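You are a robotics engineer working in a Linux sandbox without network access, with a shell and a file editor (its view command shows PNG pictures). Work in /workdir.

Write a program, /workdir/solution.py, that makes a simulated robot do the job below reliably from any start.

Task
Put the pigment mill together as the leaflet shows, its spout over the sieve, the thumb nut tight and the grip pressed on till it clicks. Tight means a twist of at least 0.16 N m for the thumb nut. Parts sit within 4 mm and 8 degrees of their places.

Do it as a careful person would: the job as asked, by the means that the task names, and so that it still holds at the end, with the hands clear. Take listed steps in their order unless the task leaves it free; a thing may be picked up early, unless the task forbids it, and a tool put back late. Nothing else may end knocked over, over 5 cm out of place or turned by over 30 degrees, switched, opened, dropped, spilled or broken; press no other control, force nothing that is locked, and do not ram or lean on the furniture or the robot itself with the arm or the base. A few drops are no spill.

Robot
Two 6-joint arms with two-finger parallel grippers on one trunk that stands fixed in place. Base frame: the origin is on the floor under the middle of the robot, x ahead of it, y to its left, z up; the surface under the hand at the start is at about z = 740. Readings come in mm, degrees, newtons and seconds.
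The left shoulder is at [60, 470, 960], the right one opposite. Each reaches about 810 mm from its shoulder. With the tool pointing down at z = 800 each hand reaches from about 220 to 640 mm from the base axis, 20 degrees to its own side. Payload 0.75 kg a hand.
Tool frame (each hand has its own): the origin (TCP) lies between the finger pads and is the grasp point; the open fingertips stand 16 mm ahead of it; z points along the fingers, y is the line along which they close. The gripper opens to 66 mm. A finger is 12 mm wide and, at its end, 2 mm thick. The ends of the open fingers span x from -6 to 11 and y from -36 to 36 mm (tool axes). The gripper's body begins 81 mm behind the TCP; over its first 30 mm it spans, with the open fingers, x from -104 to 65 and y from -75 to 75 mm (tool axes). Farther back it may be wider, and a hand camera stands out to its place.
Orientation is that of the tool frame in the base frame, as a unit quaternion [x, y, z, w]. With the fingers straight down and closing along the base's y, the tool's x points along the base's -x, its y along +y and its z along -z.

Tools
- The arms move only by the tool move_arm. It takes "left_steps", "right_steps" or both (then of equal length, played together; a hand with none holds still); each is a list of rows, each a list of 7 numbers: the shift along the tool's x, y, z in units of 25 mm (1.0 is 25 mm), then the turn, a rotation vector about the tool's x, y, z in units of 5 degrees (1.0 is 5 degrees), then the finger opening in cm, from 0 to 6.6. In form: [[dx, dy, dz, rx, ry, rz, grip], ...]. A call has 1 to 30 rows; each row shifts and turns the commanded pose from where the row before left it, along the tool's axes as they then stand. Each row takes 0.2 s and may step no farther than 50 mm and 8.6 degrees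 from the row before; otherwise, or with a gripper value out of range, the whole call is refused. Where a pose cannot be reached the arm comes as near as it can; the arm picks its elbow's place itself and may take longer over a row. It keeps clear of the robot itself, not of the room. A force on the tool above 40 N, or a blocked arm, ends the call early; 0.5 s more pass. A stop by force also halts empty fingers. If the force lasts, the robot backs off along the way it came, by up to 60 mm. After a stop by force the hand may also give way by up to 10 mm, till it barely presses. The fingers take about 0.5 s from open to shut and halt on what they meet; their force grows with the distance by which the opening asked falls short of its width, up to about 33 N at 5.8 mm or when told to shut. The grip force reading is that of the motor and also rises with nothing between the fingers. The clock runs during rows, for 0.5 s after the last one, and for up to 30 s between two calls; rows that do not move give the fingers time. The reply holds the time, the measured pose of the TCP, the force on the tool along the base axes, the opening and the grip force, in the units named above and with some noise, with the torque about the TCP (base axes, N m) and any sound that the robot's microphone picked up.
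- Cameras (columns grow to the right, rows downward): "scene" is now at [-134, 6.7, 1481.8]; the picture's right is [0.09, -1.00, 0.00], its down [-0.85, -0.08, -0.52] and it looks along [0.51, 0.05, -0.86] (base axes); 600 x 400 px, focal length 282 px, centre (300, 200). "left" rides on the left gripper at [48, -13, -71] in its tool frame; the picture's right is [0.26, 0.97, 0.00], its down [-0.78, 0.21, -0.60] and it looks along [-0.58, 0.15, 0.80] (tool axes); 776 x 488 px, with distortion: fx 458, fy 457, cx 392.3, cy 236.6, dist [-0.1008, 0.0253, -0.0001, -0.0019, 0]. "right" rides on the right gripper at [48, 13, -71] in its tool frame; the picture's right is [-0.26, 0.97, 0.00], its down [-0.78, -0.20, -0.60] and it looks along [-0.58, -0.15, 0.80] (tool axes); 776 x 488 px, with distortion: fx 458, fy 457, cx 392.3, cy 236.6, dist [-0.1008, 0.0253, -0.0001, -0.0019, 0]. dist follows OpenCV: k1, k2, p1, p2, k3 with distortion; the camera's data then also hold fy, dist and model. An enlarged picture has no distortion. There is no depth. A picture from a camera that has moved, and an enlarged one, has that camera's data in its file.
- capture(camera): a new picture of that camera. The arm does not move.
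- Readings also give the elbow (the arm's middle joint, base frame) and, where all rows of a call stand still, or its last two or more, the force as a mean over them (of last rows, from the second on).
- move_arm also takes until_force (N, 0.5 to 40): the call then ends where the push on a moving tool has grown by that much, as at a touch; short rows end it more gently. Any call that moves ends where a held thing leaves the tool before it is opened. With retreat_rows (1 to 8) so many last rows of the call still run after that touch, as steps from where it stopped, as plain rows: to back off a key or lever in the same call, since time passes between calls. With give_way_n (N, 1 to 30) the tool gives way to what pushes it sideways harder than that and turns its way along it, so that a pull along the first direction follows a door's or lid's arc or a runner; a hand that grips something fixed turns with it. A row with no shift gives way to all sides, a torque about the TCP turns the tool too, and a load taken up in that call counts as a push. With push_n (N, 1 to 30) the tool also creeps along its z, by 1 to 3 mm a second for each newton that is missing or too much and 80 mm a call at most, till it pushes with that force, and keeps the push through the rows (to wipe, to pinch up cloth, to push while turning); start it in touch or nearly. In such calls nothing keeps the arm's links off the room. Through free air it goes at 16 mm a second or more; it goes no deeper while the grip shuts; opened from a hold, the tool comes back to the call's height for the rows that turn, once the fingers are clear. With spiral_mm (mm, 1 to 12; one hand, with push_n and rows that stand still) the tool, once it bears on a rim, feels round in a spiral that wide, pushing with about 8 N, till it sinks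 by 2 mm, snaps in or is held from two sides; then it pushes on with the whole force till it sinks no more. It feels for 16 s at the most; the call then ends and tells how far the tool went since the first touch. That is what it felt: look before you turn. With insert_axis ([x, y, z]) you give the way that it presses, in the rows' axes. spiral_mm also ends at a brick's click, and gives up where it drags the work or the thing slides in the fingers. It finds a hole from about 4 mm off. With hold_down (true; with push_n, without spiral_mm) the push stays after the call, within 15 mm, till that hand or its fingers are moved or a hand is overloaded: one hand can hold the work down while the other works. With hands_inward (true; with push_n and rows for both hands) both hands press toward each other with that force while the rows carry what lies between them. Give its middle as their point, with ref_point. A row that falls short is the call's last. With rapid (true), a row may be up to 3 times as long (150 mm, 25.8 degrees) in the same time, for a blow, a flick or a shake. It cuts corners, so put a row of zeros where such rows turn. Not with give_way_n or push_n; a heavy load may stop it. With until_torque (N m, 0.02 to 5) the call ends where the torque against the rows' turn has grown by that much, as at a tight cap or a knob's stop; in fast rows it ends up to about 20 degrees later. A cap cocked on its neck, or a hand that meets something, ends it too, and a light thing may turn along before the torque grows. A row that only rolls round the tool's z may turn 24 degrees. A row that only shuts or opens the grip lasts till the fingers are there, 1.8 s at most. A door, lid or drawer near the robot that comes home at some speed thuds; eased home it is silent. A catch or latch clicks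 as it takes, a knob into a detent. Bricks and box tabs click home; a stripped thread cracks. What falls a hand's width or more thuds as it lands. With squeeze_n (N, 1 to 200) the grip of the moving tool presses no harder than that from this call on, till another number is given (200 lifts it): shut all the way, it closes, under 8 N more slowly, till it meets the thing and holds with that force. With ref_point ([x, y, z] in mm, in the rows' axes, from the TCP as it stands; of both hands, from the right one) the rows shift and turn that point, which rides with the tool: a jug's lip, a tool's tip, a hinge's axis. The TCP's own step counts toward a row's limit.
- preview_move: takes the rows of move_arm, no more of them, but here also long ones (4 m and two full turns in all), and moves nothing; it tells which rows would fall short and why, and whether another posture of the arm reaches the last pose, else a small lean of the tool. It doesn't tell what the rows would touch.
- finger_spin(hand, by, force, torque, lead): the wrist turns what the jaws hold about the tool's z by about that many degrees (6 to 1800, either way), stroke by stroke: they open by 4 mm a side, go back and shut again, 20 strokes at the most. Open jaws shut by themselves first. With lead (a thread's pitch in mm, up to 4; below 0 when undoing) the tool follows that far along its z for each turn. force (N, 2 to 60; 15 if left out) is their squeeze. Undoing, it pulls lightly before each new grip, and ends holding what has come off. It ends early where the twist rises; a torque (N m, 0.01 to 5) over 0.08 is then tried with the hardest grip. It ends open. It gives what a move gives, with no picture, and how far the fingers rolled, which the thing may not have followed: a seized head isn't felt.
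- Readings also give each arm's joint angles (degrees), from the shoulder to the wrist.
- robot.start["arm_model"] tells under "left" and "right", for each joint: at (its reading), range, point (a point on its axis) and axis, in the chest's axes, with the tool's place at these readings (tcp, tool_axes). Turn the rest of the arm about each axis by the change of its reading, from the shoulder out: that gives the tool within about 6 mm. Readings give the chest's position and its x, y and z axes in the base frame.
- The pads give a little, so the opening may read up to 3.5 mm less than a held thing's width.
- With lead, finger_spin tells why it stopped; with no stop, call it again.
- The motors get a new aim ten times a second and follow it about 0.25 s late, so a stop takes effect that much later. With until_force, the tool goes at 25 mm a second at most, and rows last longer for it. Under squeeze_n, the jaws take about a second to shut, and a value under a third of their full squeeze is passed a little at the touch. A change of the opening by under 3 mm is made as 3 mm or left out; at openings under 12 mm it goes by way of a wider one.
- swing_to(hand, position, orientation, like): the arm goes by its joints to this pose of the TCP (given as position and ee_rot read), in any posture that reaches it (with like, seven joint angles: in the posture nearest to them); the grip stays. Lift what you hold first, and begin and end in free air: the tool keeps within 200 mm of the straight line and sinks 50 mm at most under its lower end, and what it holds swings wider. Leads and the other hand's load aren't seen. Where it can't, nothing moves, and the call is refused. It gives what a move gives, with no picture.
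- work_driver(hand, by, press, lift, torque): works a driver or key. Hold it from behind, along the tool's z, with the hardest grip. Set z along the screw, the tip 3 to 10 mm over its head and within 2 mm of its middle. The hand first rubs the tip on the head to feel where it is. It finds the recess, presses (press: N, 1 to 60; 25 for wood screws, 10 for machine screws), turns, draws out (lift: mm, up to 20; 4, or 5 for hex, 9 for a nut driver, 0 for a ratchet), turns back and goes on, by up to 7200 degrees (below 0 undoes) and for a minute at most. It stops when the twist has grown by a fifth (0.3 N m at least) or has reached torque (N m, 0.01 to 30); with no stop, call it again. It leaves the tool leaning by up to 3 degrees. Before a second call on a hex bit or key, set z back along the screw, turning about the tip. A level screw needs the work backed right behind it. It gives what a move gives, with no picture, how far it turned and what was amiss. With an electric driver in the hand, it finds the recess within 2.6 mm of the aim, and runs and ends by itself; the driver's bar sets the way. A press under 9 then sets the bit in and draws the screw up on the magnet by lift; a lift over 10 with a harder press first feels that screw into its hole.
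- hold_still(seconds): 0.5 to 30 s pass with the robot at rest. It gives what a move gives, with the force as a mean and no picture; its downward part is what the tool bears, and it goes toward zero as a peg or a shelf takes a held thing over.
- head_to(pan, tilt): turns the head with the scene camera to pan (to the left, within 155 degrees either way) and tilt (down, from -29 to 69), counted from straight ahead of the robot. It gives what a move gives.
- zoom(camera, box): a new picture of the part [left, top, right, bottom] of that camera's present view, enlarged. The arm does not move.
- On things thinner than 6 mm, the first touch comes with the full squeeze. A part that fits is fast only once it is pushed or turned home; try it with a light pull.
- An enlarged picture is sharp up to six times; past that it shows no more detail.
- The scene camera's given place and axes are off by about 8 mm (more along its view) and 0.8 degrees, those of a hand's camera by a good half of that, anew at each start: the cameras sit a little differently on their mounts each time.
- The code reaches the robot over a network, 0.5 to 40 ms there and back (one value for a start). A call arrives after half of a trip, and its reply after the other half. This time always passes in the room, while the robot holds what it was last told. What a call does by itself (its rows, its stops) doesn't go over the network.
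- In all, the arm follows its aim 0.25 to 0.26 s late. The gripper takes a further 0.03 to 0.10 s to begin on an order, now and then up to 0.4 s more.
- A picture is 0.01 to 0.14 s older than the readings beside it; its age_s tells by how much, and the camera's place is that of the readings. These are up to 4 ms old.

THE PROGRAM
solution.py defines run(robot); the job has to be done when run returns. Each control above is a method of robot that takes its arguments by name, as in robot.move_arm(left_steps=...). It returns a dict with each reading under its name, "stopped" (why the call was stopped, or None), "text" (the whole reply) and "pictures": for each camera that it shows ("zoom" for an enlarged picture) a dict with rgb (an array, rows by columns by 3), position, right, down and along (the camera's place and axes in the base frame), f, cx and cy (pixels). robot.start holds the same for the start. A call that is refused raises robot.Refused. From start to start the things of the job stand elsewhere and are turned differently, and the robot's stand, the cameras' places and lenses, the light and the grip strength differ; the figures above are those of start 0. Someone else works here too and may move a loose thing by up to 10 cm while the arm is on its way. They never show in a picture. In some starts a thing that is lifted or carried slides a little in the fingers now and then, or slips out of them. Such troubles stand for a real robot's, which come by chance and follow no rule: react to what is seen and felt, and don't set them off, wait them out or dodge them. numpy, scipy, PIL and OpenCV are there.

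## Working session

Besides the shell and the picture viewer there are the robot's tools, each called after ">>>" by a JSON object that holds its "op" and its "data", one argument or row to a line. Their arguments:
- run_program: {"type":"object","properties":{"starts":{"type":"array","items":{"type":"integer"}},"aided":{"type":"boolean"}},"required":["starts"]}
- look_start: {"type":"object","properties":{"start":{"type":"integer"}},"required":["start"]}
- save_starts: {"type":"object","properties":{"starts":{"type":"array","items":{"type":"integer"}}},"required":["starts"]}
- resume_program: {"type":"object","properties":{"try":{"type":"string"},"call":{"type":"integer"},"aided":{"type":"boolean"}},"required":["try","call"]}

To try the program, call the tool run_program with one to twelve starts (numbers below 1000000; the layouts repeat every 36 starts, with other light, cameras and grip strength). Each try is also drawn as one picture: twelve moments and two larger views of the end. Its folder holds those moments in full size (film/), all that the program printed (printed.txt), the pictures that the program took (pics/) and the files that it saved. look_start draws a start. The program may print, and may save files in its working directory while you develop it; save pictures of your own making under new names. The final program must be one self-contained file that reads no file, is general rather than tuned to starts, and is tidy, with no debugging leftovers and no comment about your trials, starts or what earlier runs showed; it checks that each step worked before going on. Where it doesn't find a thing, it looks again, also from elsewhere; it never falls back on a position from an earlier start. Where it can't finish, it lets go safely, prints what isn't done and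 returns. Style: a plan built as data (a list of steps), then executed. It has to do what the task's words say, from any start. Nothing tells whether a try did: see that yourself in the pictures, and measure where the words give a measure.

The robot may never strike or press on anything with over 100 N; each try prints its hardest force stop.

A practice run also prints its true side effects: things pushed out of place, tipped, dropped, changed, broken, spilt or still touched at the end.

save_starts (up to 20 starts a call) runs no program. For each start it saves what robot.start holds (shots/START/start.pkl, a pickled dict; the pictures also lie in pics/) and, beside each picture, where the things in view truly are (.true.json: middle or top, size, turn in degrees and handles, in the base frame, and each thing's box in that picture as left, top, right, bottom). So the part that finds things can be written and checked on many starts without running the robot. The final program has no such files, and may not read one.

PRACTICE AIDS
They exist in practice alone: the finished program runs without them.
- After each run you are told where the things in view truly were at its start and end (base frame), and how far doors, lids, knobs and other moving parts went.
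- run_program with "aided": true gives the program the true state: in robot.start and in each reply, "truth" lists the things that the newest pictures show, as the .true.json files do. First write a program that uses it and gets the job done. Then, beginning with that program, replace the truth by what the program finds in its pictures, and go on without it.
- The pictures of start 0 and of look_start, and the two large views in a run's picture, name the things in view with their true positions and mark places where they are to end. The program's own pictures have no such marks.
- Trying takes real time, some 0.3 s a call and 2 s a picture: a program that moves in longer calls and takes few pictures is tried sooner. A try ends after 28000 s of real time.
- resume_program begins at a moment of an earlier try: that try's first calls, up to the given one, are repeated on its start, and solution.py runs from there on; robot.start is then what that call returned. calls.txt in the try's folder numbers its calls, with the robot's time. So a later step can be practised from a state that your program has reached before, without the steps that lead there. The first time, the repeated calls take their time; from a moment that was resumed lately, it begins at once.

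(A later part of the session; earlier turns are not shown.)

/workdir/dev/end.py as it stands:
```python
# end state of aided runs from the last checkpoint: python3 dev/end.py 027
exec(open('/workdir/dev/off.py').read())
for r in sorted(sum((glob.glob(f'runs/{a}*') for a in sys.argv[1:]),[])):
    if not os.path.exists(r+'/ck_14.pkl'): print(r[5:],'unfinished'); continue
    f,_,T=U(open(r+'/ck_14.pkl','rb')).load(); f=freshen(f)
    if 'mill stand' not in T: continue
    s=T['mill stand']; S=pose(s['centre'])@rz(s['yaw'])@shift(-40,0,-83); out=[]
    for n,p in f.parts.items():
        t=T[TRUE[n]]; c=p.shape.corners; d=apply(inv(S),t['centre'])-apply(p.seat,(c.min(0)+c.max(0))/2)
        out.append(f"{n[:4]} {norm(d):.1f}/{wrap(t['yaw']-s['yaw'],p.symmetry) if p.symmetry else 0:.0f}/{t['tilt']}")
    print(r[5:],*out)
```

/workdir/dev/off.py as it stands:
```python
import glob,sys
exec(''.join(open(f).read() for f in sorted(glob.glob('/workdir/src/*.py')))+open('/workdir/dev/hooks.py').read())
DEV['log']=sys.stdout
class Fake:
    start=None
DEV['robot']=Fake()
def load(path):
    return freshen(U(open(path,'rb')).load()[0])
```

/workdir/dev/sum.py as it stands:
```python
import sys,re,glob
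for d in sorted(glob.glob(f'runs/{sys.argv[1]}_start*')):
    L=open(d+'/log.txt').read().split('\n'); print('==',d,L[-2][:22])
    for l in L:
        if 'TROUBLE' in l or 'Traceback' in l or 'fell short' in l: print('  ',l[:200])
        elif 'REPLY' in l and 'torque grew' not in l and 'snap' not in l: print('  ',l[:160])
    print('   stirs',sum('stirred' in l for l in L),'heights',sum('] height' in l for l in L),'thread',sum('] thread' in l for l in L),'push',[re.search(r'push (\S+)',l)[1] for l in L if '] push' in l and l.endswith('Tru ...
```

>>> {"op": "run_program", "data": {
  "starts": [109,111,113,116,117,119,122,125,126,127],
  "aided": true
}}

```text
start 109: the program ran to its end; ended at 1238 s after 886 calls; force stops 0; side effects: none; picture: runs/030_start109/film.png
truly, at the start (base frame, mm): china cup middle [513.0, -335.0, 769.0], turned 41.0 degrees; brass sieve middle [421.0, -208.0, 762.0], turned -89.0 degrees; copper pan middle [619.0, 307.0, 763.0], turned -90.0 degrees; grey bed stone middle [511.0, 328.0, 768.0], turned 132.0 degrees; red runner stone middle [463.0, 174.0, 769.0], turned 55.0 degrees; crank arm middle [639.0, -253.0, 780.0], turned -90.0 degrees; brass collar middle [712.0, 279.0, 747.0], turned 80.0 degrees; thumb nut middle [493.0, -151.0, 760.0], turned 60.0 degrees; wooden grip middle [412.0, -266.0, 765.0], turned 8.0 degrees; mill work board middle [544.0, 5.0, 751.0], turned -90.0 degrees; mill stand middle [574.0, 0.0, 835.0], turned -90.0 degrees
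truly, at the end (base frame, mm): china cup middle [576.0, -48.0, 781.0], turned 141.0 degrees; brass sieve middle [577.0, -47.0, 801.0], turned 180.0 degrees; copper pan middle [576.0, 27.0, 833.0], turned -90.0 degrees; grey bed stone middle [576.0, 40.0, 843.0], turned 180.0 degrees; red runner stone middle [576.0, 40.0, 876.0], turned 0.0 degrees; crank arm middle [576.0, 57.0, 901.0], turned -90.0 degrees; brass collar middle [575.0, 40.0, 902.0], turned 20.0 degrees; thumb nut middle [576.0, 40.0, 917.0], turned -98.0 degrees; wooden grip middle [575.0, 118.0, 920.0], turned 103.0 degrees
Could not put the pan on the post, its spout over the sieve: the pan is not where it was.
Could not screw the thumb nut tight: the fingers missed the thumb nut.
The mill is put together.

start 111: the program ran to its end; ended at 1032 s after 639 calls; force stops 0; side effects: none; picture: runs/030_start111/film.png
truly, at the start (base frame, mm): china cup middle [350.0, 1.0, 769.0], turned -25.0 degrees; brass sieve middle [280.0, 130.0, 757.0], turned -163.0 degrees; copper pan middle [550.0, 522.0, 763.0], turned 9.0 degrees; grey bed stone middle [356.0, 554.0, 768.0], turned 87.0 degrees; red runner stone middle [416.0, 409.0, 769.0], turned 172.0 degrees; crank arm middle [539.0, -103.0, 780.0], turned -90.0 degrees; brass collar middle [434.0, 515.0, 759.0], turned 0.0 degrees; thumb nut middle [361.0, 87.0, 760.0], turned 35.0 degrees; wooden grip middle [310.0, -169.0, 765.0], turned -110.0 degrees; mill stand middle [474.0, 150.0, 835.0], turned -90.0 degrees; blue work t-shirt middle [482.0, 702.0, 784.0], its own corners (two of the hem, then the upper outer ends) [[576.0, 710.0, 744.0], [472.0, 683.0, 742.0], [563.0, 831.0, 752.0], [551.0, 643.0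, 741.0]], the middle of its top edge [372.0, 734.0, 744.0], 12% lying open; mill work board middle [444.0, 155.0, 751.0], turned -90.0 degrees
truly, at the end (base frame, mm): china cup middle [476.0, 102.0, 781.0], turned -54.0 degrees; brass sieve middle [475.0, 102.0, 801.0], turned 5.0 degrees; copper pan middle [475.0, 177.0, 833.0], turned -91.0 degrees; grey bed stone middle [475.0, 190.0, 843.0], turned 0.0 degrees; red runner stone middle [476.0, 191.0, 876.0], turned 180.0 degrees; crank arm middle [476.0, 207.0, 901.0], turned -90.0 degrees; brass collar middle [475.0, 190.0, 902.0], turned 45.0 degrees; thumb nut middle [475.0, 190.0, 917.0], turned 30.0 degrees; wooden grip middle [475.0, 269.0, 920.0], turned 138.0 degrees
The mill is put together.

start 113: the program ran to its end; ended at 1321 s after 882 calls; force stops 0; side effects: none; picture: runs/030_start113/film.png
truly, at the start (base frame, mm): china cup middle [413.0, -71.0, 769.0], turned -5.0 degrees; brass sieve middle [477.0, -271.0, 762.0], turned 96.0 degrees; copper pan middle [664.0, 351.0, 763.0], turned 161.0 degrees; grey bed stone middle [483.0, 335.0, 768.0], turned 46.0 degrees; red runner stone middle [610.0, 472.0, 765.0], turned 97.0 degrees; crank arm middle [639.0, -203.0, 780.0], turned -90.0 degrees; brass collar middle [489.0, 198.0, 759.0], turned -1.0 degrees; thumb nut middle [455.0, -140.0, 760.0], turned -43.0 degrees; wooden grip middle [494.0, -418.0, 753.0], turned 83.0 degrees; blue work t-shirt middle [582.0, 603.0, 784.0], its own corners (two of the hem, then the upper outer ends) [[676.0, 611.0, 744.0], [571.0, 584.0, 742.0], [663.0, 731.0, 752.0], [651.0, 543.0, 741.0]], the middle of its top edge [472.0, 634.0, 744.0], 12% lying open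; mill work board middle [544.0, 55.0, 751.0], turned -90.0 degrees; mill stand middle [574.0, 50.0, 835.0], turned -90.0 degrees
truly, at the end (base frame, mm): china cup middle [576.0, 2.0, 781.0], turned -79.0 degrees; brass sieve middle [577.0, 2.0, 801.0], turned 42.0 degrees; copper pan middle [574.0, 76.0, 833.0], turned -90.0 degrees; grey bed stone middle [575.0, 89.0, 843.0], turned 90.0 degrees; red runner stone middle [575.0, 90.0, 876.0], turned 0.0 degrees; crank arm middle [576.0, 107.0, 901.0], turned -89.0 degrees; brass collar middle [575.0, 89.0, 902.0], turned -76.0 degrees; thumb nut middle [575.0, 90.0, 917.0], turned -140.0 degrees; wooden grip middle [575.0, 169.0, 920.0], turned -72.0 degrees
Could not put the sieve on the cup: the sieve is not where it was.
Could not put the runner stone on the bed stone: the left arm was stopped: stopped in row 7 (left hand): the held thing left the tool; the commanded pose is now the measured one.
Could not put the crank on the runner stone: the right arm was stopped: stopped in row 6 (right hand): the held thing left the tool; the commanded pose is now the measured one.
Could not press the grip on till it clicks: the left arm was stopped: stopped in row 7 (left hand): the held thing left the tool; the commanded pose is now the measured one.
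Could not press the grip on till it clicks: the left arm was stopped: stopped in row 6 (left hand): the held thing left the tool; the commanded pose is now the measured one.
The mill is put together.

start 116: the program ran to its end; ended at 1068 s after 678 calls; force stops 0; side effects: none; picture: runs/030_start116/film.png
truly, at the start (base frame, mm): china cup middle [359.0, -384.0, 769.0], turned -47.0 degrees; brass sieve middle [436.0, -581.0, 762.0], turned 6.0 degrees; copper pan middle [621.0, 144.0, 760.0], turned 43.0 degrees; grey bed stone middle [445.0, 147.0, 768.0], turned 4.0 degrees; red runner stone middle [387.0, 67.0, 769.0], turned -177.0 degrees; crank arm middle [539.0, -453.0, 780.0], turned -90.0 degrees; brass collar middle [522.0, -34.0, 759.0], turned 149.0 degrees; thumb nut middle [316.0, -584.0, 760.0], turned 72.0 degrees; wooden grip middle [562.0, -240.0, 765.0], turned 129.0 degrees; mill stand middle [474.0, -200.0, 835.0], turned -90.0 degrees; mill work board middle [444.0, -195.0, 751.0], turned -90.0 degrees; blue work t-shirt middle [482.0, 353.0, 784.0], its own corners (two of the hem, then the upper outer ends) [[576.0, 361.0, 744.0], [471.0, 334.0, 742.0], [563.0, 481.0, 752.0], [551.0, 293.0, 741.0]], the middle of its top edge [372.0, 384.0, 744.0], 12% lying open; mill leaflet middle [739.0, -257.0, 873.0], turned -96.0 degrees
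truly, at the end (base frame, mm): china cup middle [474.0, -247.0, 781.0], turned -77.0 degrees; brass sieve middle [473.0, -247.0, 801.0], turned -175.0 degrees; copper pan middle [475.0, -171.0, 833.0], turned -90.0 degrees; grey bed stone middle [476.0, -158.0, 843.0], turned 0.0 degrees; red runner stone middle [475.0, -158.0, 876.0], turned -180.0 degrees; crank arm middle [476.0, -141.0, 901.0], turned -90.0 degrees; brass collar middle [475.0, -158.0, 902.0], turned 75.0 degrees; thumb nut middle [475.0, -159.0, 917.0], turned 45.0 degrees; wooden grip middle [476.0, -79.0, 920.0], turned 123.0 degrees; blue work t-shirt middle [482.0, 353.0, 784.0], its own corners (two of the hem, then the upper outer ends) [[576.0, 361.0, 744.0], [471.0, 334.0, 742.0], [563.0, 481.0, 752.0], [551.0, 293.0, 741.0]], the middle of its top edge [372.0, 384.0, 744.0], 12% lying open
Could not screw the thumb nut tight: the thumb nut is not where it was.
The mill is put together.

start 117: the program ran to its end; ended at 1080 s after 779 calls; force stops 0; side effects: none; picture: runs/030_start117/film.png
truly, at the start (base frame, mm): china cup middle [281.0, 30.0, 765.0], turned -33.0 degrees; brass sieve middle [308.0, -83.0, 762.0], turned -132.0 degrees; copper pan middle [573.0, 459.0, 763.0], turned 80.0 degrees; grey bed stone middle [347.0, 527.0, 768.0], turned -18.0 degrees; red runner stone middle [392.0, 355.0, 769.0], turned -54.0 degrees; crank arm middle [539.0, -103.0, 780.0], turned -90.0 degrees; brass collar middle [568.0, 323.0, 759.0], turned 23.0 degrees; thumb nut middle [283.0, -234.0, 753.0], turned -61.0 degrees; wooden grip middle [427.0, -128.0, 765.0], turned 109.0 degrees; mill stand middle [474.0, 150.0, 835.0], turned -90.0 degrees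; mill work board middle [444.0, 155.0, 751.0], turned -90.0 degrees; blue work t-shirt middle [482.0, 703.0, 784.0], its own corners (two of the hem, then the upper outer ends) [[576.0, 711.0, 744.0], [471.0, 684.0, 742.0], [562.0, 831.0, 752.0], [551.0, 643.0, 741.0]], the middle of its top edge [372.0, 734.0, 744.0], 12% lying open; mill leaflet middle [744.0, 150.0, 873.0], turned -85.0 degrees
truly, at the end (base frame, mm): china cup middle [475.0, 102.0, 781.0], turned 180.0 degrees; brass sieve middle [475.0, 102.0, 801.0], turned -57.0 degrees; copper pan middle [475.0, 177.0, 833.0], turned -90.0 degrees; grey bed stone middle [475.0, 190.0, 843.0], turned 89.0 degrees; red runner stone middle [476.0, 190.0, 876.0], turned -91.0 degrees; crank arm middle [476.0, 207.0, 901.0], turned -90.0 degrees; brass collar middle [476.0, 190.0, 902.0], turned 68.0 degrees; thumb nut middle [475.0, 190.0, 917.0], turned 47.0 degrees; wooden grip middle [476.0, 268.0, 920.0], turned 83.0 degrees
The mill is put together.

start 119: the program ran to its end; ended at 1080 s after 727 calls; force stops 0; side effects: none; picture: runs/030_start119/film.png
truly, at the start (base frame, mm): china cup middle [554.0, -431.0, 769.0], turned -148.0 degrees; brass sieve middle [300.0, -146.0, 762.0], turned -45.0 degrees; copper pan middle [611.0, 246.0, 761.0], turned 16.0 degrees; grey bed stone middle [355.0, 340.0, 768.0], turned 103.0 degrees; red runner stone middle [396.0, 138.0, 769.0], turned -147.0 degrees; crank arm middle [539.0, -303.0, 780.0], turned -90.0 degrees; brass collar middle [448.0, 232.0, 759.0], turned -6.0 degrees; thumb nut middle [322.0, -231.0, 760.0], turned 47.0 degrees; wooden grip middle [476.0, -454.0, 760.0], turned -88.0 degrees;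 mill stand middle [474.0, -50.0, 835.0], turned -90.0 degrees; mill work board middle [444.0, -45.0, 751.0], turned -90.0 degrees
truly, at the end (base frame, mm): china cup middle [472.0, -98.0, 781.0], turned -31.0 degrees; brass sieve middle [472.0, -99.0, 801.0], turned -44.0 degrees; copper pan middle [473.0, -23.0, 833.0], turned -90.0 degrees; grey bed stone middle [473.0, -11.0, 843.0], turned 0.0 degrees; red runner stone middle [473.0, -11.0, 876.0], turned -90.0 degrees; crank arm middle [472.0, 5.0, 901.0], turned -90.0 degrees; brass collar middle [473.0, -10.0, 902.0], turned -97.0 degrees; thumb nut middle [473.0, -10.0, 917.0], turned -84.0 degrees; wooden grip middle [472.0, 66.0, 920.0], turned 73.0 degrees; blue work t-shirt middle [482.0, 502.0, 784.0], its own corners (two of the hem, then the upper outer ends) [[576.0, 510.0, 744.0], [472.0, 483.0, 742.0], [563.0, 631.0, 752.0], [551.0, 443.0, 741.0]], the middle of its top edge [372.0, 534.0, 744.0], 12% lying open
Could not put the cup into the ring: the cup is not where it was.
Could not put the pan on the post, its spout over the sieve: the left arm was stopped: stopped in row 5 (left hand): the held thing left the tool; the commanded pose is now the measured one.
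Could not put the crank on the runner stone: the right arm was stopped: stopped in row 8 (right hand): the held thing left the tool; the commanded pose is now the measured one.
The mill is put together.

start 122: the program ran to its end; ended at 1040 s after 721 calls; force stops 0; side effects: none; picture: runs/030_start122/film.png
truly, at the start (base frame, mm): china cup middle [444.0, -264.0, 769.0], turned 77.0 degrees; brass sieve middle [347.0, -99.0, 762.0], turned 97.0 degrees; copper pan middle [556.0, 378.0, 763.0], turned -164.0 degrees; grey bed stone middle [405.0, 328.0, 768.0], turned 31.0 degrees; red runner stone middle [418.0, 220.0, 769.0], turned -65.0 degrees; crank arm middle [539.0, -203.0, 780.0], turned -90.0 degrees; brass collar middle [345.0, 468.0, 753.0], turned -32.0 degrees; thumb nut middle [300.0, -218.0, 760.0], turned 94.0 degrees; wooden grip middle [335.0, -352.0, 761.0], turned -98.0 degrees; mill stand middle [474.0, 50.0, 835.0], turned -90.0 degrees; mill work board middle [444.0, 55.0, 751.0], turned -90.0 degrees; blue work t-shirt middle [482.0, 603.0, 784.0], its own corners (two of the hem, then the upper outer ends) [[576.0, 611.0, 744.0], [471.0, 584.0, 742.0], [562.0, 731.0, 752.0], [551.0, 543.0, 741.0]], the middle of its top edge [372.0, 634.0, 744.0], 12% lying open
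truly, at the end (base frame, mm): china cup middle [475.0, 2.0, 781.0], turned -161.0 degrees; brass sieve middle [476.0, 2.0, 801.0], turned 67.0 degrees; copper pan middle [474.0, 77.0, 833.0], turned -90.0 degrees; grey bed stone middle [474.0, 90.0, 843.0], turned -89.0 degrees; red runner stone middle [474.0, 90.0, 876.0], turned 1.0 degrees; crank arm middle [474.0, 107.0, 901.0], turned -89.0 degrees; brass collar middle [474.0, 91.0, 902.0], turned 142.0 degrees; thumb nut middle [475.0, 90.0, 917.0], turned 154.0 degrees; wooden grip middle [473.0, 168.0, 920.0], turned 61.0 degrees
The mill is put together.

start 125: the program ran to its end; ended at 977 s after 709 calls; force stops 0; side effects: none; picture: runs/030_start125/film.png
truly, at the start (base frame, mm): china cup middle [448.0, -340.0, 769.0], turned -100.0 degrees; brass sieve middle [373.0, 49.0, 762.0], turned 22.0 degrees; copper pan middle [563.0, 309.0, 763.0], turned -100.0 degrees; grey bed stone middle [410.0, 253.0, 768.0], turned -105.0 degrees; red runner stone middle [397.0, 147.0, 769.0], turned -80.0 degrees; crank arm middle [589.0, -303.0, 780.0], turned -90.0 degrees; brass collar middle [600.0, 140.0, 759.0], turned 70.0 degrees; thumb nut middle [333.0, -179.0, 751.0], turned -89.0 degrees; wooden grip middle [495.0, -190.0, 765.0], turned -105.0 degrees; mill work board middle [494.0, -45.0, 751.0], turned -90.0 degrees; mill stand middle [524.0, -50.0, 835.0], turned -90.0 degrees
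truly, at the end (base frame, mm): china cup middle [524.0, -97.0, 781.0], turned 5.0 degrees; brass sieve middle [525.0, -97.0, 801.0], turned 67.0 degrees; copper pan middle [524.0, -23.0, 833.0], turned -89.0 degrees; grey bed stone middle [524.0, -11.0, 843.0], turned 180.0 degrees; red runner stone middle [524.0, -10.0, 876.0], turned 0.0 degrees; crank arm middle [525.0, 7.0, 901.0], turned -90.0 degrees; brass collar middle [524.0, -10.0, 902.0], turned 100.0 degrees; thumb nut middle [524.0, -10.0, 917.0], turned -80.0 degrees; wooden grip middle [525.0, 68.0, 920.0], turned 124.0 degrees
The mill is put together.

start 126: the program ran to its end; ended at 1135 s after 708 calls; force stops 0; side effects: none; picture: runs/030_start126/film.png
truly, at the start (base frame, mm): china cup middle [394.0, -352.0, 769.0], turned -166.0 degrees; brass sieve middle [400.0, -91.0, 762.0], turned -92.0 degrees; copper pan middle [647.0, 358.0, 763.0], turned 53.0 degrees; grey bed stone middle [403.0, 403.0, 768.0], turned 168.0 degrees; red runner stone middle [446.0, 313.0, 769.0], turned -115.0 degrees; crank arm middle [589.0, -253.0, 780.0], turned -90.0 degrees; brass collar middle [523.0, 376.0, 759.0], turned 18.0 degrees; thumb nut middle [372.0, -215.0, 760.0], turned -120.0 degrees; wooden grip middle [387.0, -159.0, 765.0], turned 49.0 degrees; mill work board middle [494.0, 5.0, 751.0], turned -90.0 degrees; mill stand middle [524.0, 0.0, 835.0], turned -90.0 degrees
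truly, at the end (base frame, mm): china cup middle [525.0, -47.0, 781.0], turned -31.0 degrees; brass sieve middle [525.0, -47.0, 801.0], turned -78.0 degrees; copper pan middle [525.0, 26.0, 833.0], turned -90.0 degrees; grey bed stone middle [525.0, 39.0, 843.0], turned 91.0 degrees; red runner stone middle [525.0, 39.0, 876.0], turned 179.0 degrees; crank arm middle [526.0, 55.0, 901.0], turned -90.0 degrees; brass collar middle [525.0, 39.0, 902.0], turned -87.0 degrees; thumb nut middle [525.0, 40.0, 917.0], turned -63.0 degrees; wooden grip middle [525.0, 117.0, 920.0], turned 61.0 degrees
Could not put the runner stone on the bed stone: the runner stone has slid in the fingers.
The mill is put together.

start 127: the program ran to its end; ended at 980 s after 663 calls; force stops 0; side effects: none; picture: runs/030_start127/film.png
truly, at the start (base frame, mm): china cup middle [476.0, -303.0, 769.0], turned -173.0 degrees; brass sieve middle [412.0, -62.0, 762.0], turned 125.0 degrees; copper pan middle [553.0, 191.0, 763.0], turned 26.0 degrees; grey bed stone middle [418.0, 158.0, 768.0], turned -61.0 degrees; red runner stone middle [547.0, 323.0, 769.0], turned -166.0 degrees; crank arm middle [589.0, -253.0, 780.0], turned -90.0 degrees; brass collar middle [516.0, 412.0, 756.0], turned 28.0 degrees; thumb nut middle [330.0, -78.0, 751.0], turned -51.0 degrees; wooden grip middle [601.0, -366.0, 765.0], turned 157.0 degrees; mill stand middle [524.0, 0.0, 835.0], turned -90.0 degrees; mill work board middle [494.0, 5.0, 751.0], turned -90.0 degrees
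truly, at the end (base frame, mm): china cup middle [524.0, -47.0, 781.0], turned -53.0 degrees; brass sieve middle [524.0, -47.0, 801.0], turned 65.0 degrees; copper pan middle [525.0, 28.0, 833.0], turned -90.0 degrees; grey bed stone middle [525.0, 40.0, 843.0], turned -1.0 degrees; red runner stone middle [525.0, 40.0, 876.0], turned 90.0 degrees; crank arm middle [525.0, 56.0, 901.0], turned -90.0 degrees; brass collar middle [525.0, 40.0, 902.0], turned -130.0 degrees; thumb nut middle [525.0, 41.0, 917.0], turned -26.0 degrees; wooden grip middle [525.0, 118.0, 920.0], turned 105.0 degrees
The mill is put together.
```

```bash
cd /workdir && python3 dev/sum.py 030 | sed 's/<<run_path>.Fitter object at 0x[0-9a-f]*>, //' | cut -c1-210; python3 dev/end.py 030; grep -c OTHERWISE runs/030*/log.txt | tr '\n' ' '; grep -h "shove" runs/030*/log.txt
```

```text
== runs/030_start109 [886 1238s 1953] CHECK
   [245 298s 484] TROUBLE place ('pan') the pan is not where it was 
   [744 1037s 1665] TROUBLE screw_on ('thumb nut') the fingers missed the thumb nut 
   stirs 12 heights 9 thread 1 push ['20'] routes [6.16, 1.01, 0.94, 5.13, 4.34, 3.61, 1.61, 17.08, 8.07, 4.3, 6.11, 1.67, 1.85]
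== runs/030_start111 [639 1032s 1548] CHECK
   stirs 3 heights 8 thread 1 push ['8'] routes [5.95, 0.2, 0.43, 2.64, 2.91, 0.14, 4.65, 0.06, 0.02, 0.04, 1.43]
== runs/030_start113 [882 1321s 1969] CHECK
   [156 217s 302] TROUBLE place ('sieve') the sieve is not where it was 
   [334 467s 648] REPLY move_arm stopped in row 7 (left hand): the held thing left the tool; the commanded pose is now the measured one ['stopped in row 7 (left ha
   [335 468s 652] TROUBLE place ('runner stone') the left arm was stopped: stopped in row 7 (left hand): the held thing left the tool; the commanded pose is 
   [413 571s 832] REPLY move_arm stopped in row 6 (right hand): the held thing left the tool; the commanded pose is now the measured one ['stopped in row 6 (right 
   [414 572s 832] TROUBLE place ('crank') the right arm was stopped: stopped in row 6 (right hand): the held thing left the tool; the commanded pose is now t
   [786 1187s 1803] REPLY move_arm stopped in row 7 (left hand): the held thing left the tool; the commanded pose is now the measured one ['stopped in row 7 (left 
   [787 1188s 1804] TROUBLE press_on ('grip') the left arm was stopped: stopped in row 7 (left hand): the held thing left the tool; the commanded pose is now
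   [808 1214s 1832] REPLY move_arm stopped in row 6 (left hand): the held thing left the tool; the commanded pose is now the measured one ['stopped in row 6 (left 
   [809 1215s 1833] TROUBLE press_on ('grip') the left arm was stopped: stopped in row 6 (left hand): the held thing left the tool; the commanded pose is now
   stirs 0 heights 8 thread 1 push ['20'] routes [6.81, 3.2, 1.97, 1.97, 8.97, 2.84, 2.67, 1.04, 1.01, 17.45, 10.44, 4.13, 1.35, 5.14, 1.09, 1.28, 1.6, 3.79]
== runs/030_start116 [678 1068s 1625] CHECK
   [460 666s 956] TROUBLE screw_on ('thumb nut') the thumb nut is not where it was 
   stirs 2 heights 8 thread 1 push ['20'] routes [0.13, 0.0, 9.61, 2.62, 8.61, 2.26, 0.81, 0.07, 6.98, 0.05, 0.18, 0.09, 4.21]
== runs/030_start117 [779 1080s 1688] CHECK
   stirs 2 heights 8 thread 1 push ['16'] routes [0.34, 0.38, 2.62, 2.9, 0.16, 4.73, 5.3, 4.56, 0.06, 0.06, 4.92, 0.03, 1.24]
== runs/030_start119 [727 1080s 1690] CHECK
   [114 162s 231] TROUBLE place ('cup') the cup is not where it was 
   [219 310s 431] REPLY move_arm stopped in row 5 (left hand): the held thing left the tool; the commanded pose is now the measured one ['stopped in row 5 (left ha
   [220 311s 431] TROUBLE place ('pan') the left arm was stopped: stopped in row 5 (left hand): the held thing left the tool; the commanded pose is now the m
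   [387 531s 748] REPLY move_arm stopped in row 8 (right hand): the held thing left the tool; the commanded pose is now the measured one ['stopped in row 8 (right 
   [388 531s 749] TROUBLE place ('crank') the right arm was stopped: stopped in row 8 (right hand): the held thing left the tool; the commanded pose is now t
   stirs 5 heights 8 thread 1 push [] routes [5.55, 0.19, 1.38, 0.19, 0.07, 3.33, 4.36, 2.91, 1.04, 1.2, 1.5, 1.27, 0.91, 1.25]
== runs/030_start122 [721 1040s 1745] CHECK
   stirs 1 heights 8 thread 1 push ['24'] routes [6.86, 0.69, 0.59, 3.11, 2.5, 0.39, 4.87, 0.81, 0.59, 3.39, 1.37]
== runs/030_start125 [709 977s 1541] CHECKP
   stirs 2 heights 8 thread 1 push ['15'] routes [0.47, 0.33, 4.14, 3.26, 1.51, 2.42, 2.13, 2.56, 1.99]
== runs/030_start126 [708 1135s 1765] CHECK
   [272 381s 528] TROUBLE place ('runner stone') the runner stone has slid in the fingers 
   stirs 7 heights 8 thread 1 push ['12'] routes [0.76, 0.58, 4.85, 2.81, 1.04, 1.19, 6.0, 1.28, 2.58, 5.35, 1.26]
== runs/030_start127 [663 980s 1485] CHECKP
   stirs 1 heights 8 thread 1 push ['15'] routes [0.72, 0.56, 4.0, 2.68, 1.03, 6.61, 0.66, 1.74, 5.31, 1.27]
030_start109 cup 0.5/0/0 siev 1.7/0/0 pan 0.6/0/0 bed  0.4/0/0 runn 0.1/0/0 cran 0.6/0/0 coll 1.0/0/0 thum 0.6/0/0 grip 1.2/0/0
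030_start111 cup 1.1/0/0 siev 0.5/0/0 pan 0.6/-1/0 bed  0.4/0/0 runn 1.4/0/0 cran 1.2/0/0 coll 0.1/0/0 thum 0.6/0/0 grip 0.4/0/0
030_start113 cup 1.1/0/0 siev 2.1/0/0 pan 1.6/0/0 bed  1.1/0/0 runn 0.1/0/0 cran 1.2/1/0 coll 1.0/0/0 thum 0.6/0/0 grip 0.4/0/0
030_start116 cup 1.1/0/0 siev 2.1/0/0 pan 1.0/0/0 bed  1.5/0/0 runn 1.0/0/0 cran 1.9/0/0 coll 1.0/0/0 thum 0.6/0/0 grip 1.7/0/0
030_start117 cup 0.5/0/0 siev 0.5/0/0 pan 0.6/0/0 bed  0.4/-1/0 runn 1.0/-1/0 cran 1.2/0/0 coll 1.0/0/0 thum 0.6/0/0 grip 1.2/0/0
030_start119 cup 2.1/0/0 siev 2.2/0/0 pan 1.2/0/0 bed  1.5/0/0 runn 1.4/0/0 cran 2.5/0/0 coll 1.0/0/0 thum 1.1/0/0 grip 3.3/0/0
030_start122 cup 1.1/0/0 siev 2.1/0/0 pan 0.6/0/0 bed  0.4/1/0 runn 0.1/1/0 cran 0.6/1/0 coll 1.0/0/0 thum 1.1/0/0 grip 1.2/0/0
030_start125 cup 1.4/0/0 siev 1.7/0/0 pan 0.6/1/0 bed  1.1/0/0 runn 0.1/0/0 cran 1.2/0/0 coll 0.1/0/0 thum 0.6/0/0 grip 1.2/0/0
030_start126 cup 1.4/0/0 siev 1.4/0/0 pan 1.3/0/0 bed  1.1/1/0 runn 1.0/-1/0 cran 1.7/0/0 coll 1.0/0/0 thum 0.6/0/0 grip 1.6/0/0
030_start127 cup 1.1/0/0 siev 1.1/0/0 pan 0.6/0/0 bed  1.1/-1/0 runn 1.0/0/0 cran 1.4/0/0 coll 1.0/0/0 thum 0.6/0/0 grip 1.6/0/0
runs/030_start109/log.txt:0 runs/030_start111/log.txt:0 runs/030_start113/log.txt:0 runs/030_start116/log.txt:0 runs/030_start117/log.txt:1 runs/030_start119/log.txt:1 runs/030_start122/log.txt:0 runs/030_start125/log.txt:0 runs/030_start126/log.txt:0 runs/030_start127/log.txt:0 [407 468s 709] shove right [ 558.54 -173.36  774.19] [ 0.26  0.22 -0.94] [-22.    38.11   0.  ]
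```

```bash
cd /workdir && sed -n '/route crank/,/CHECKPOINT 10/p' runs/030_start119/log.txt | grep -v "settle\|measure\|true \[.*mine.*$^" | tail -22 | cut -c1-230; echo; sed -n '/CHECKPOINT 12/,$p' runs/030_start119/log.txt | grep -v "settle" | tail -14 | cut -c1-230; echo; grep -B14 -A16 "fingers missed" runs/030_start109/log.txt | cut -c1-200
```

```text
[401 539s 768]  grasp right z [ 0.    0.62 -0.79] -> [ 0.01  0.61 -0.79] q [   3.85   43.95   86.66   44.11   57.36 -115.3 ] [ 40.09  42.05  64.03  32.31  53.71 -65.01] skew 0.0
[403 549s 776] #136 spot crank 0.76 [ 0.34 -0.19  0.74 -0.1   0.55 -0.19]
[403 549s 776]    true [293.  65.  28.] yaw 0 tilt 0 | mine [293.88  64.73  28.72] yaw 0.1 tilt 0.4
[405 551s 778] #137 spot crank 0.76 [ 0.13  0.12 -0.15 -0.15 -0.04 -0.  ]
[405 551s 779]    true [293.  65.  28.] yaw 0 tilt 0 | mine [293.72  64.85  28.53] yaw 0.1 tilt 0.3
[407 554s 783] width 37.6
[409 556s 787] #138 hand crank 0.7 [-0.8  -0.07 -0.04  0.03 -0.11 -0.04]
[410 562s 794] watch 2.61 hidden 0.25 sight [ 0.89 -0.39 -0.24] dist 210.0
[414 568s 803] #139 hand crank 0.72 [ 0.02 -0.01  0.02  0.08  0.08 -0.07]
[414 568s 805]  align [ 0.15 -1.07 -7.85  0.05 -0.04 -0.22] surprise [-0.07  0.68  0.14 -0.15  0.03  0.17] true [-17.   1. 202.] yaw -1 tilt 0 | mine [-17.21   0.13 202.91] yaw -0.6 tilt 0.1
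[419 573s 813]  align [ 0.8   0.01  0.27  0.13 -0.31  0.79] surprise [ 0.11 -0.35 -0.45 -0.06  0.19 -0.12] true [-16.   0. 194.] yaw -1 tilt 0 | mine [-16.19  -0.38 194.68] yaw -1.1 tilt 0.1
[423 575s 818] #146 hand crank 0.69 [ 0.05 -0.01 -0.11  0.1   0.04 -0.02]
[423 575s 819]  align [ 0.57 -0.5  -2.24 -0.23  0.76  0.7 ] surprise [ 0.5   0.21 -0.15  0.27 -0.54 -0.02] true [-16.   0. 166.] yaw 0 tilt 1 | mine [-16.51  -0.72 166.21] yaw -0.3 tilt 0.9
[424 578s 823]   lower 5.3 [-0.66  1.03  4.83  0.31 -0.21  0.01]
[425 583s 834]   stirred [-0.41 -0.35 -1.16 -0.06  0.05 -0.23]
[426 584s 835]   lower -2.5 [-0.61 -0.17  2.78  0.17 -0.04  0.09]
[429 584s 838] #150 hand crank 0.67 [ 0.12  0.05 -0.19 -0.17  0.18  0.12]
[429 584s 840] height 0.2832905730161883 (np.float64(0.4126401113140109), np.float64(0.3805448668763911))
[429 584s 840] square 0.9119461451929601
[433 587s 850] square 0.1507572274891326
[438 591s 858] SEATED crank [-0.63 -1.35  0.11  0.42 -0.17 -0.18] true [-15.   0. 149.] yaw 0 tilt 0 | mine [-14.95  -0.64 149.33] yaw -0.2 tilt 0.4
[438 591s 858] CHECKPOINT 10 438

[706 1050s 1629]   stirred [-0.1  -0.09 -2.11 -0.14 -0.08 -0.05]
[707 1051s 1634]   lower -1.0 [ 0.51 -0.68  3.05 -0.26  0.06  0.03]
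[710 1051s 1637] #240 hand grip 0.65 [-0.01 -0.02  0.02  0.02 -0.13  0.06]
[710 1051s 1638] #241 measure grip [0.63 0.81 0.   0.54 0.   0.  ] [ 0.65  0.23 -0.71 -0.12  0.16 -0.6 ] [ 0.73  1.54 -0.13 -0.08  0.13 -0.75] [-0.1  -0.02 -0.04  0.01 -0.27  0.06] [-0.05 -0.07 -0.    0.    0.   -0.01]
[710 1051s 1639] height 2.0512637237828812 (np.float64(1.4342919860775258), np.float64(0.14364687098063197))
[711 1054s 1650] push 6 [-3.3, 2.7, 11.8] [ 0.13  0.18 -0.22 -0.33  0.03 -0.08] False
[712 1056s 1654] push 9 [-1.9, 2.9, 9.4] [ 0.25  0.14 -0.3  -0.25  0.33  0.25] False
[713 1057s 1658] push 12 [0.1, 0.2, 8.9] [ 0.1   0.1  -0.2   0.03  0.21  0.23] False
[714 1058s 1662] push 15 [3.7, -1.8, 12.4] [-0.02  0.16 -0.32 -0.08 -0.39 -0.14] False
[715 1058s 1664] REPLY move_arm None ['heard: snap']
[722 1064s 1679] #244 measure grip [0.78 0.83 0.   0.71 0.   0.  ] [ 0.4   0.19  0.23  0.05  0.11 -0.03] [ 0.19  0.66  0.23 -0.05 -0.05 -0.34] [ 0.6   0.11  0.23 -0.48  0.28  0.  ] [ 0.01 -0.02 -0.    0.    0.   -0.04]
[722 1064s 1679] SEATED grip [ 1.53 -1.17  0.06 -0.42  0.37  0.  ] true [-76.  -2. 168.] yaw 163 tilt 0 | mine [-77.61   1.69 168.16] yaw 79.3 tilt 0.6
[722 1064s 1679] CHECKPOINT 13 722
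[727 1080s 1690] CHECKPOINT 14 727

[705 975s 1521]  stroke [0.17, -0.23, 0.14] [-1.28  1.72  0.2   0.1  -0.64 -0.66]
[709 982s 1540]  stroke [0.17, -0.31, 0.1] [-1.35  1.   -1.25  0.06 -0.48 -0.61]
[714 986s 1548] #222 measure thumb nut [0.72 0.61 0.   0.   0.   0.67] [-0.06 -0.05 -0.15  0.01  0.06 -0.04] [-0.15  0.23 -0.04 -0.04  0.01 -0.04] [-0.79  1.19 -0.16 -0.19  0.01  1.42] [-0.55  0.85 -0
[714 986s 1548] nut at 2.1959374101115827 true [  0.   0. 168.] yaw -92 tilt 0 | mine [ -0.36  -0.23 167.75] yaw 116.1 tilt 0.2
[715 988s 1549]   settle [-0.74  1.18 -1.25  0.33  0.2   0.16]
[717 991s 1561]  stroke [0.12, -0.27, 0.08] [-1.03 -1.27  1.97 -0.12 -1.05 -0.16]
[721 999s 1582]  stroke [0.09, -0.33, 0.1] [-1.49  1.31  0.1   0.12 -0.68 -0.49]
[725 1008s 1602]  stroke [0.17, -0.3, 0.09] [-1.52  1.83  0.17  0.11 -0.61 -0.84]
[729 1015s 1617]  stroke [0.11, -0.32, 0.08] [-1.28  1.37 -0.39  0.15 -0.56 -0.85]
[733 1023s 1637]  stroke [0.18, -0.2, 0.12] [-1.6   0.99 -1.05 -0.11 -0.66 -0.61]
[737 1030s 1653]  stroke [0.08, -0.36, 0.05] [-1.43  1.85 -0.97  0.38 -0.35 -1.09]
[742 1034s 1663] #225 measure thumb nut [0.64 0.61 0.   0.   0.   0.7 ] [ 0.39 -0.27 -0.15 -0.09  0.08  0.04] [-0.26 -0.08  0.    0.    0.01 -0.06] [-0.67  0.53  0.06 -0.12  0.2  -1.08] [-0.48  0.5  -
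[742 1034s 1663] nut at 0.7989147022333327 true [  0.   0. 166.] yaw -165 tilt 0 | mine [ -0.05  -0.16 166.35] yaw 115.0 tilt 0.2
[743 1036s 1664]   settle [ -1.05  -0.4  -17.39   1.09   1.01  -0.24]
[744 1037s 1665] TROUBLE screw_on (<<run_path>.Fitter object at 0x7fc8aafb6270>, 'thumb nut') the fingers missed the thumb nut 
[752 1054s 1678] CHECKPOINT trouble752 752
[752 1054s 1678] strokes left 70.0 [ 0.06  0.7  -0.71]
[753 1060s 1683] watch 3.25 hidden 0.33 sight [ 0.11  0.97 -0.24] dist 260.0
[757 1065s 1690] #228 measure thumb nut [0.65 0.68 0.   0.   0.   0.7 ] [ 0.73  0.59  0.02  0.02 -0.14  0.28] [ 0.84  0.58 -0.92  0.22  0.03 -0.09] [ 0.13  0.   -0.12  0.03  0.06 -2.13] [-0.07  0.06 -
[761 1069s 1696] #231 measure thumb nut [0.66 0.41 0.   0.   0.   0.71] [-0.46 -0.07 -0.33  0.05  0.09 -0.11] [ 0.19 -0.12 -0.08 -0.01 -0.09  0.1 ] [-0.42 -0.11  0.06  0.04  0.09 -1.79] [-0.03 -0.01 -
[761 1069s 1696] nut at 0.8589549367989093 true [  0.   0. 166.] yaw -165 tilt 0 | mine [  0.11  -0.38 166.41] yaw 111.1 tilt 0.1
[762 1071s 1697]   settle [-0.61 -0.84  1.03 -0.34 -0.32 -0.17]
[764 1074s 1708]  stroke [0.16, -0.21, 0.14] [ 1.5  -1.54 -1.38  0.33 -0.32 -0.7 ]
[769 1078s 1714] #234 measure thumb nut [0.61 0.58 0.   0.   0.   0.66] [-0.15 -0.61 -0.3   0.01 -0.13 -0.41] [0.67 0.03 0.15 0.04 0.03 0.3 ] [ 1.14 -1.72 -0.04 -0.05  0.08  0.86] [ 1.5  -1.01  0.   -
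[769 1078s 1714] nut at 0.578920710159764 true [  0.   0. 166.] yaw 123 tilt 0 | mine [  0.7   -0.37 166.13] yaw 111.9 tilt 0.1
[770 1079s 1716]   settle [-1.66  2.21 -5.74  0.32  0.4  -0.16]
[772 1086s 1734]  stroke [0.14, -0.08, 0.17] [ 0.39 -2.7   4.92 -0.36 -0.34 -0.76]
[777 1090s 1743] #237 measure thumb nut [0.72 0.49 0.   0.   0.   0.69] [ 0.33  0.08  0.02 -0.09 -0.21 -0.28] [ 0.35 -0.18 -0.47  0.01  0.02  0.06] [ 0.27 -0.95 -0.16 -0.02 -0.17 -0.27] [ 0.37 -0.37  
[777 1090s 1743] nut at 0.17997748382663303 true [  0.   1. 166.] yaw 51 tilt 0 | mine [  0.58  -0.13 165.73] yaw 111.6 tilt 0.2
[778 1092s 1744]   settle [-0.35 -1.41 -1.39 -0.18 -0.2  -0.29]
[780 1101s 1771] REPLY move_arm stopped in row 21 (left hand): the torque grew by the amount asked; the commanded pose is now the measured one ['stopped in row 21 (left hand): the torque grew by the a
```

```bash
cd /workdir && cat > /tmp/l.py <<'EOF'
import pickle,numpy as np
np.set_printoptions(precision=1,suppress=True,linewidth=220)
L=pickle.load(open('runs/030_start109/lag.pkl','rb'))
idx=[i for i,l in enumerate(L) if l[0]==-1 and l[5] is None]
# print last left entries with q3 small
for i in range(len(L)-75,len(L)-30):
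    s,q,lag,way,mv,held,learn,ft,push=L[i]
    if s==-1: print(i,q,'lag',lag,'way',way,'mv',mv,learn,ft[:3])
EOF
python3 /tmp/l.py; sed -n 738,748p runs/030_start109/calls.txt | cut -c1-300
```

```text
245 [ 49.8  48.4  49.9 -40.7  53.3  63. ] lag [-0.2  1.  -3.7  0.1  0.7 -0.6] way [ 1.  1. -1. -1.  1.  1.] mv [ 17.2   0.9  -1.9 -75.7   2.  119.5] True [-8.3 11.1  0.8]
246 [ 49.6  48.4  49.7 -40.8  52.9  63.1] lag [-0.3  0.8 -3.2 -0.1  0.3 -0.3] way [-1.   1.  -1.  -1.  -0.9  1. ] mv [-0.2  0.  -0.1 -0.2 -0.1  0.1] True [-4.2  5.3  0.7]
247 [ 32.7  47.1  52.1  35.1  50.3 -56.6] lag [-0.6  1.5 -4.4  0.3  1.8  0.4] way [-1.  1. -1.  1.  1. -1.] mv [ -17.    -0.7    1.4   76.1   -1.4 -119. ] False [-10.9   5.9   0.5]
248 [ 49.8  48.3  50.3 -40.9  53.1  63.2] lag [-0.2  1.  -3.7  0.   0.8 -0.4] way [ 1.  1. -1. -1.  1.  1.] mv [ 16.9   1.3  -2.1 -75.8   2.8 119.8] True [-7.9 11.6 -0.1]
249 [ 32.4  47.1  52.3  35.3  50.8 -57. ] lag [-0.4  1.6 -4.8  0.2  1.3  0.8] way [-1.  1. -1.  1.  1. -1.] mv [ -17.2   -0.6    1.1   76.1   -2.1 -119.1] False [-13.6   8.   -0.1]
250 [ 49.7  47.9  51.  -41.3  52.9  63.7] lag [-0.1  1.3 -4.4  0.4  0.9 -0.9] way [ 1.  1. -1. -1.  1.  1.] mv [ 17.2   1.1  -1.9 -75.9   1.8 120.2] True [-8.4 10.2 -0.8]
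251 [ 32.3  47.2  52.1  35.5  51.2 -57.4] lag [-0.3  1.5 -4.5  0.1  0.9  1. ] way [-1.  1. -1.  1.  1. -1.] mv [ -17.3   -0.7    1.3   76.1   -2.4 -119.6] False [-14.8   9.9   0.5]
252 [ 49.5  47.8  51.3 -41.2  52.6  63.5] lag [-0.   1.5 -4.7  0.4  1.3 -0.8] way [ 1.  1. -1. -1.  1.  1.] mv [ 17.3   1.1  -2.  -76.1   1.9 120.5] True [-8.1 11.5 -0.1]
253 [ 32.3  47.4  51.9  35.4  51.3 -57.3] lag [-0.3  1.5 -4.4  0.1  1.   1. ] way [-1.  1. -1.  1.  1. -1.] mv [ -17.2   -0.3    0.3   76.5   -1.3 -119.6] False [-17.   10.7   1. ]
254 [ 49.5  48.2  50.7 -40.8  52.8  63. ] lag [ 0.   1.3 -4.3  0.   1.2 -0.4] way [ 1.  1. -1. -1.  1.  1.] mv [ 17.3   0.9  -1.6 -76.3   1.5 120.6] True [-8.3 10.9  0.4]
255 [ 32.4  47.2  52.6  35.8  50.5 -57.6] lag [-0.3  1.7 -5.2 -0.3  1.7  1.2] way [-1.  1. -1.  1.  1. -1.] mv [ -17.1   -0.6    1.1   75.9   -2.  -119.2] False [-12.8   6.9   0.3]
256 [ 49.6  48.2  50.6 -41.   53.1  63.4] lag [-0.1  1.4 -4.3  0.2  1.  -0.6] way [ 1.  1. -1. -1.  1.  1.] mv [ 17.2   1.2  -2.4 -76.5   2.6 120.8] True [-9.5 11.  -1.3]
257 [ 32.3  47.7  51.5  35.3  51.8 -57.2] lag [-0.2  1.4 -4.3  0.3  0.5  0.8] way [-1.  1. -1.  1.  1. -1.] mv [ -17.2   -0.4    0.7   76.3   -1.9 -119.5] False [-17.8  11.6   0.2]
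258 [ 49.6  48.3  50.9 -41.2  52.7  63.4] lag [-0.   1.3 -4.5  0.3  1.3 -0.7] way [ 1.  1. -1. -1.  1.  1.] mv [ 17.3   0.7  -1.2 -76.2   0.9 120.7] True [-8.5 10.8 -0.2]
259 [ 49.6  46.7  50.6 -41.3  53.   63.6] lag [ 0.  -0.4 -3.8  0.3  0.8 -0.7] way [ 1. -1. -1. -1.  1.  1.] mv [ 0.1 -0.2 -0.1 -0.1  0.1  0.1] True [ 7.1 -7.3 -1.9]
260 [ 52.1  38.5  57.4 -41.4  56.   64.8] lag [ 0.3 -2.3 -0.1 -0.3  0.2  0.3] way [ 1. -1.  1. -1.  1.  1.] mv [ 2.9 -8.9  9.  -1.3  1.8  2.8] True [  9.3 -11.    0.3]
261 [  0.1 -41.2 114.   -0.  106.    0.1] lag [-0.4 -0.5  0.1  0.3  0.1 -0.7] way [-1. -1.  1.  1.  1. -1.] mv [-52.1 -80.5  57.6  41.4  49.  -64.8] True [ 3.  -1.5  3.2]
263 [ 52.1  40.9  57.  -41.6  54.6  65.1] lag [ 0.3 -0.5 -1.  -0.6 -0.4  0.6] way [ 1.  1. -1. -1. -1.  1.] mv [ 52.7  79.4 -52.8 -42.7 -52.4  66.8] True [-6.7 10.7 -0.2]
265 [ 49.4  49.4  49.2 -41.1  51.8  63.3] lag [-0.2 -0.5 -1.6  0.1  0.3 -0.7] way [-1.  1. -1.  1. -1. -1.] mv [-2.7  6.9 -5.5  0.8 -2.5 -1.9] True [-8.7 10.4 -0.4]
266 [ 49.4  48.3  50.5 -40.6  52.9  62.8] lag [ 0.2 -2.4  0.1 -0.4  0.  -0. ] way [ 1. -1.  1.  1.  1. -1.] mv [ 0.1 -1.5  1.9  0.1  0.4 -0. ] True [ 10.8 -12.1  -1.4]
267 [ 32.3  48.6  49.9  35.2  52.1 -56.8] lag [-0.4  0.1 -2.1  0.9 -0.2 -0.3] way [-1.  1. -1.  1.  1. -1.] mv [ -17.2   -0.5    0.7   76.5   -1.1 -119.5] False [-19.9  14.    3.1]
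268 [ 49.5  49.   49.7 -40.9  52.2  63. ] lag [ 0.1 -0.1 -2.  -0.2  0.6  0.1] way [ 1.  1. -1. -1.  1.  1.] mv [ 17.3  -1.4   2.3 -76.9  -0.1 120.4] True [-8.7 10.7  1. ]
269 [ 49.5  49.   48.2 -40.5  53.8  62.8] lag [-0.2 -2.5 -0.4 -0.3 -0.1  0. ] way [-0. -1. -0.  1.  1.  1.] mv [-0.  -0.4  0.   0.2  0.9  0.2] True [ 5.4 -7.5 -2.7]
270 [ 32.4  48.4  49.5  35.5  52.3 -56.1] lag [-0.4  0.4 -1.9  0.2 -0.4 -0.1] way [-1.  1. -1.  1.  1. -1.] mv [ -17.1   -0.9    2.8   75.6   -2.6 -118.3] False [-20.3  14.5   5. ]
271 [ 49.4  49.8  47.8 -40.2  53.3  62.3] lag [ 0.2 -0.3 -1.6 -0.6  0.3  0.7] way [ 1.  1. -1. -1.  1.  1.] mv [ 17.1   0.2   0.4 -76.    0.5 119.3] True [-8.8 10.2 -0.2]
272 [ 49.4  49.   48.6 -40.2  54.4  62.7] lag [ 0.2 -2.3 -0.2 -0.4 -0.1  0.1] way [ 1. -1.  1. -1.  1.  1.] mv [ 0.1 -0.8  1.2 -0.3  0.5  0.7] True [ 10.7 -13.   -0.8]
273 [ 49.4  50.   47.3 -40.1  53.9  62.5] lag [ 0.2 -0.3 -1.6 -0.6  0.2  0.5] way [ 1.  1. -1. -1.  1.  1.] mv [ 14.3   5.2  -8.3 -67.1  12.2 102.7] True [-8.9 11.6  0.2]
274 [ 49.4  49.6  47.6 -40.2  55.   62.6] lag [ 0.3 -2.5  0.  -0.3 -0.1  0.2] way [ 1. -1.  1. -1.  1.  1.] mv [ 0.2 -0.5  0.7 -0.1  0.7  0.2] True [ 11.1 -12.4  -0.7]
275 [ 49.6  50.2  46.8 -40.4  54.2  62.6] lag [ 0.1 -0.2 -1.9 -0.2  0.5  0.2] way [ 1.  1. -1. -1.  1.  1.] mv [  4.9   7.8 -14.2 -14.6  19.4  26.9] True [-8.7 10.8 -0.8]
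276 [ 52.5  41.1  55.9 -41.9  56.2  65.4] lag [ 0.2 -2.4  0.3 -0.2 -0.2  0.4] way [ 1. -1.  1. -1.  1.  1.] mv [ 2.9 -9.2  9.6 -1.4  1.5  3.1] True [  9.6 -11.   -1.1]
278 [ -0.3 -42.1 115.    0.  105.3  -0.2] lag [-0.  -0.2 -0.1  0.   0.  -0.1] way [-1. -1.  1.  1.  1. -1.] mv [-52.6 -83.   58.9  41.9  48.8 -65.5] True [ 2.3 -0.9  4. ]
279 [ 64.9  49.   73.3 -58.   29.1  80.5] lag [ 0.1 -0.4 -1.1 -0.5 -0.2  0.3] way [ 1.  1. -1. -1. -1.  1.] mv [ 65.1  89.9 -39.5 -58.3 -76.3  80.8] True [-3.9  8.7  2.1]
280 [ 63.   56.7  60.5 -43.2  33.7  64.8] lag [-0.3 -0.7 -0.9  0.1 -0.1 -0.5] way [-1.  1. -1.  1.  1. -1.] mv [ -2.    6.7 -11.   15.1   4.4 -16. ] True [-5.7 10.6  3.5]
281 [ 62.3  61.   55.  -41.7  34.1  62.7] lag [-0.3 -0.6 -1.2  0.4  0.2 -0.8] way [-1.  1. -1.  1.  1. -1.] mv [-0.8  3.6 -4.1  2.   0.5 -2.6] True [-5.8 10.9  3.6]
282 [ 62.3  60.5  56.  -41.2  34.3  62. ] lag [-0.4 -2.8  0.4  0.1 -0.  -0.3] way [-1. -1.  1.  1.  1. -1.] mv [-0.1 -0.7  1.4  0.5  0.1 -0.5] True [  6.2 -12.6  -6.3]
283 [ 62.   56.4  56.9 -37.4  36.9  57.5] lag [-0.2 -2.6 -0.  -0.3  0.1  0.1] way [-1. -1.  1.  1.  1. -1.] mv [ 0.  -3.9  0.6  2.7  2.6 -3.4] True [ 5.  -9.4 -5.1]
284 [ 26.   35.2  68.3  38.   48.4 119.4] lag [-0.3 -0.6 -0.9  0.2 -0.2  0.2] way [-1.  1. -1. -1.  1.  1.] mv [-36.  -21.8  13.1  75.3  11.2  61.9] True [-10.2   5.3  -1. ]
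286 [ 25.9  34.7  72.6  40.9  45.  115.5] lag [-0.3 -2.  -0.2  0.2  0.  -0.3] way [-1. -1.  1.  1. -1. -1.] mv [-0.1 -0.2  4.4  2.7 -3.1 -4. ] True [10.8 -5.5 -1.6]
287 [ 25.9  35.5  71.3  40.9  45.  115.4] lag [-0.3 -0.4 -1.4  0.   0.3 -0.2] way [-1.  1. -1. -1.  1. -1.] mv [-0.1  0.4 -0.2 -0.2  0.3 -0. ] True [-10.    4.5  -0.4]
288 [ 25.8  34.8  72.7  40.7  45.2 115.6] lag [-0.  -2.1 -0.3 -0.1  0.2  0.4] way [-0.1 -1.   1.  -1.   1.   1. ] mv [ 0.  -0.4  1.  -0.5  0.2  0.5] True [10.8 -4.8 -0.8]
289 [ 25.9  35.5  71.1  40.1  45.3 116.1] lag [ 0.2 -0.4 -1.2  0.4  0.1  0. ] way [ 1.  1. -1. -1.  1.  1.] mv [ 0.1  0.3 -0.4 -0.3  0.1  0.2] True [-9.5  5.8 -0.3]
738 1032.1 s move_arm
739 1034.4 s move_arm
740 1034.4 s capture
741 1034.4 s zoom
742 1034.5 s zoom
743 1036.1 s move_arm
744 1037.0 s move_arm
745 1037.8 s swing_to
746 1038.9 s move_arm
747 1041.2 s move_arm
748 1046.9 s move_arm
```

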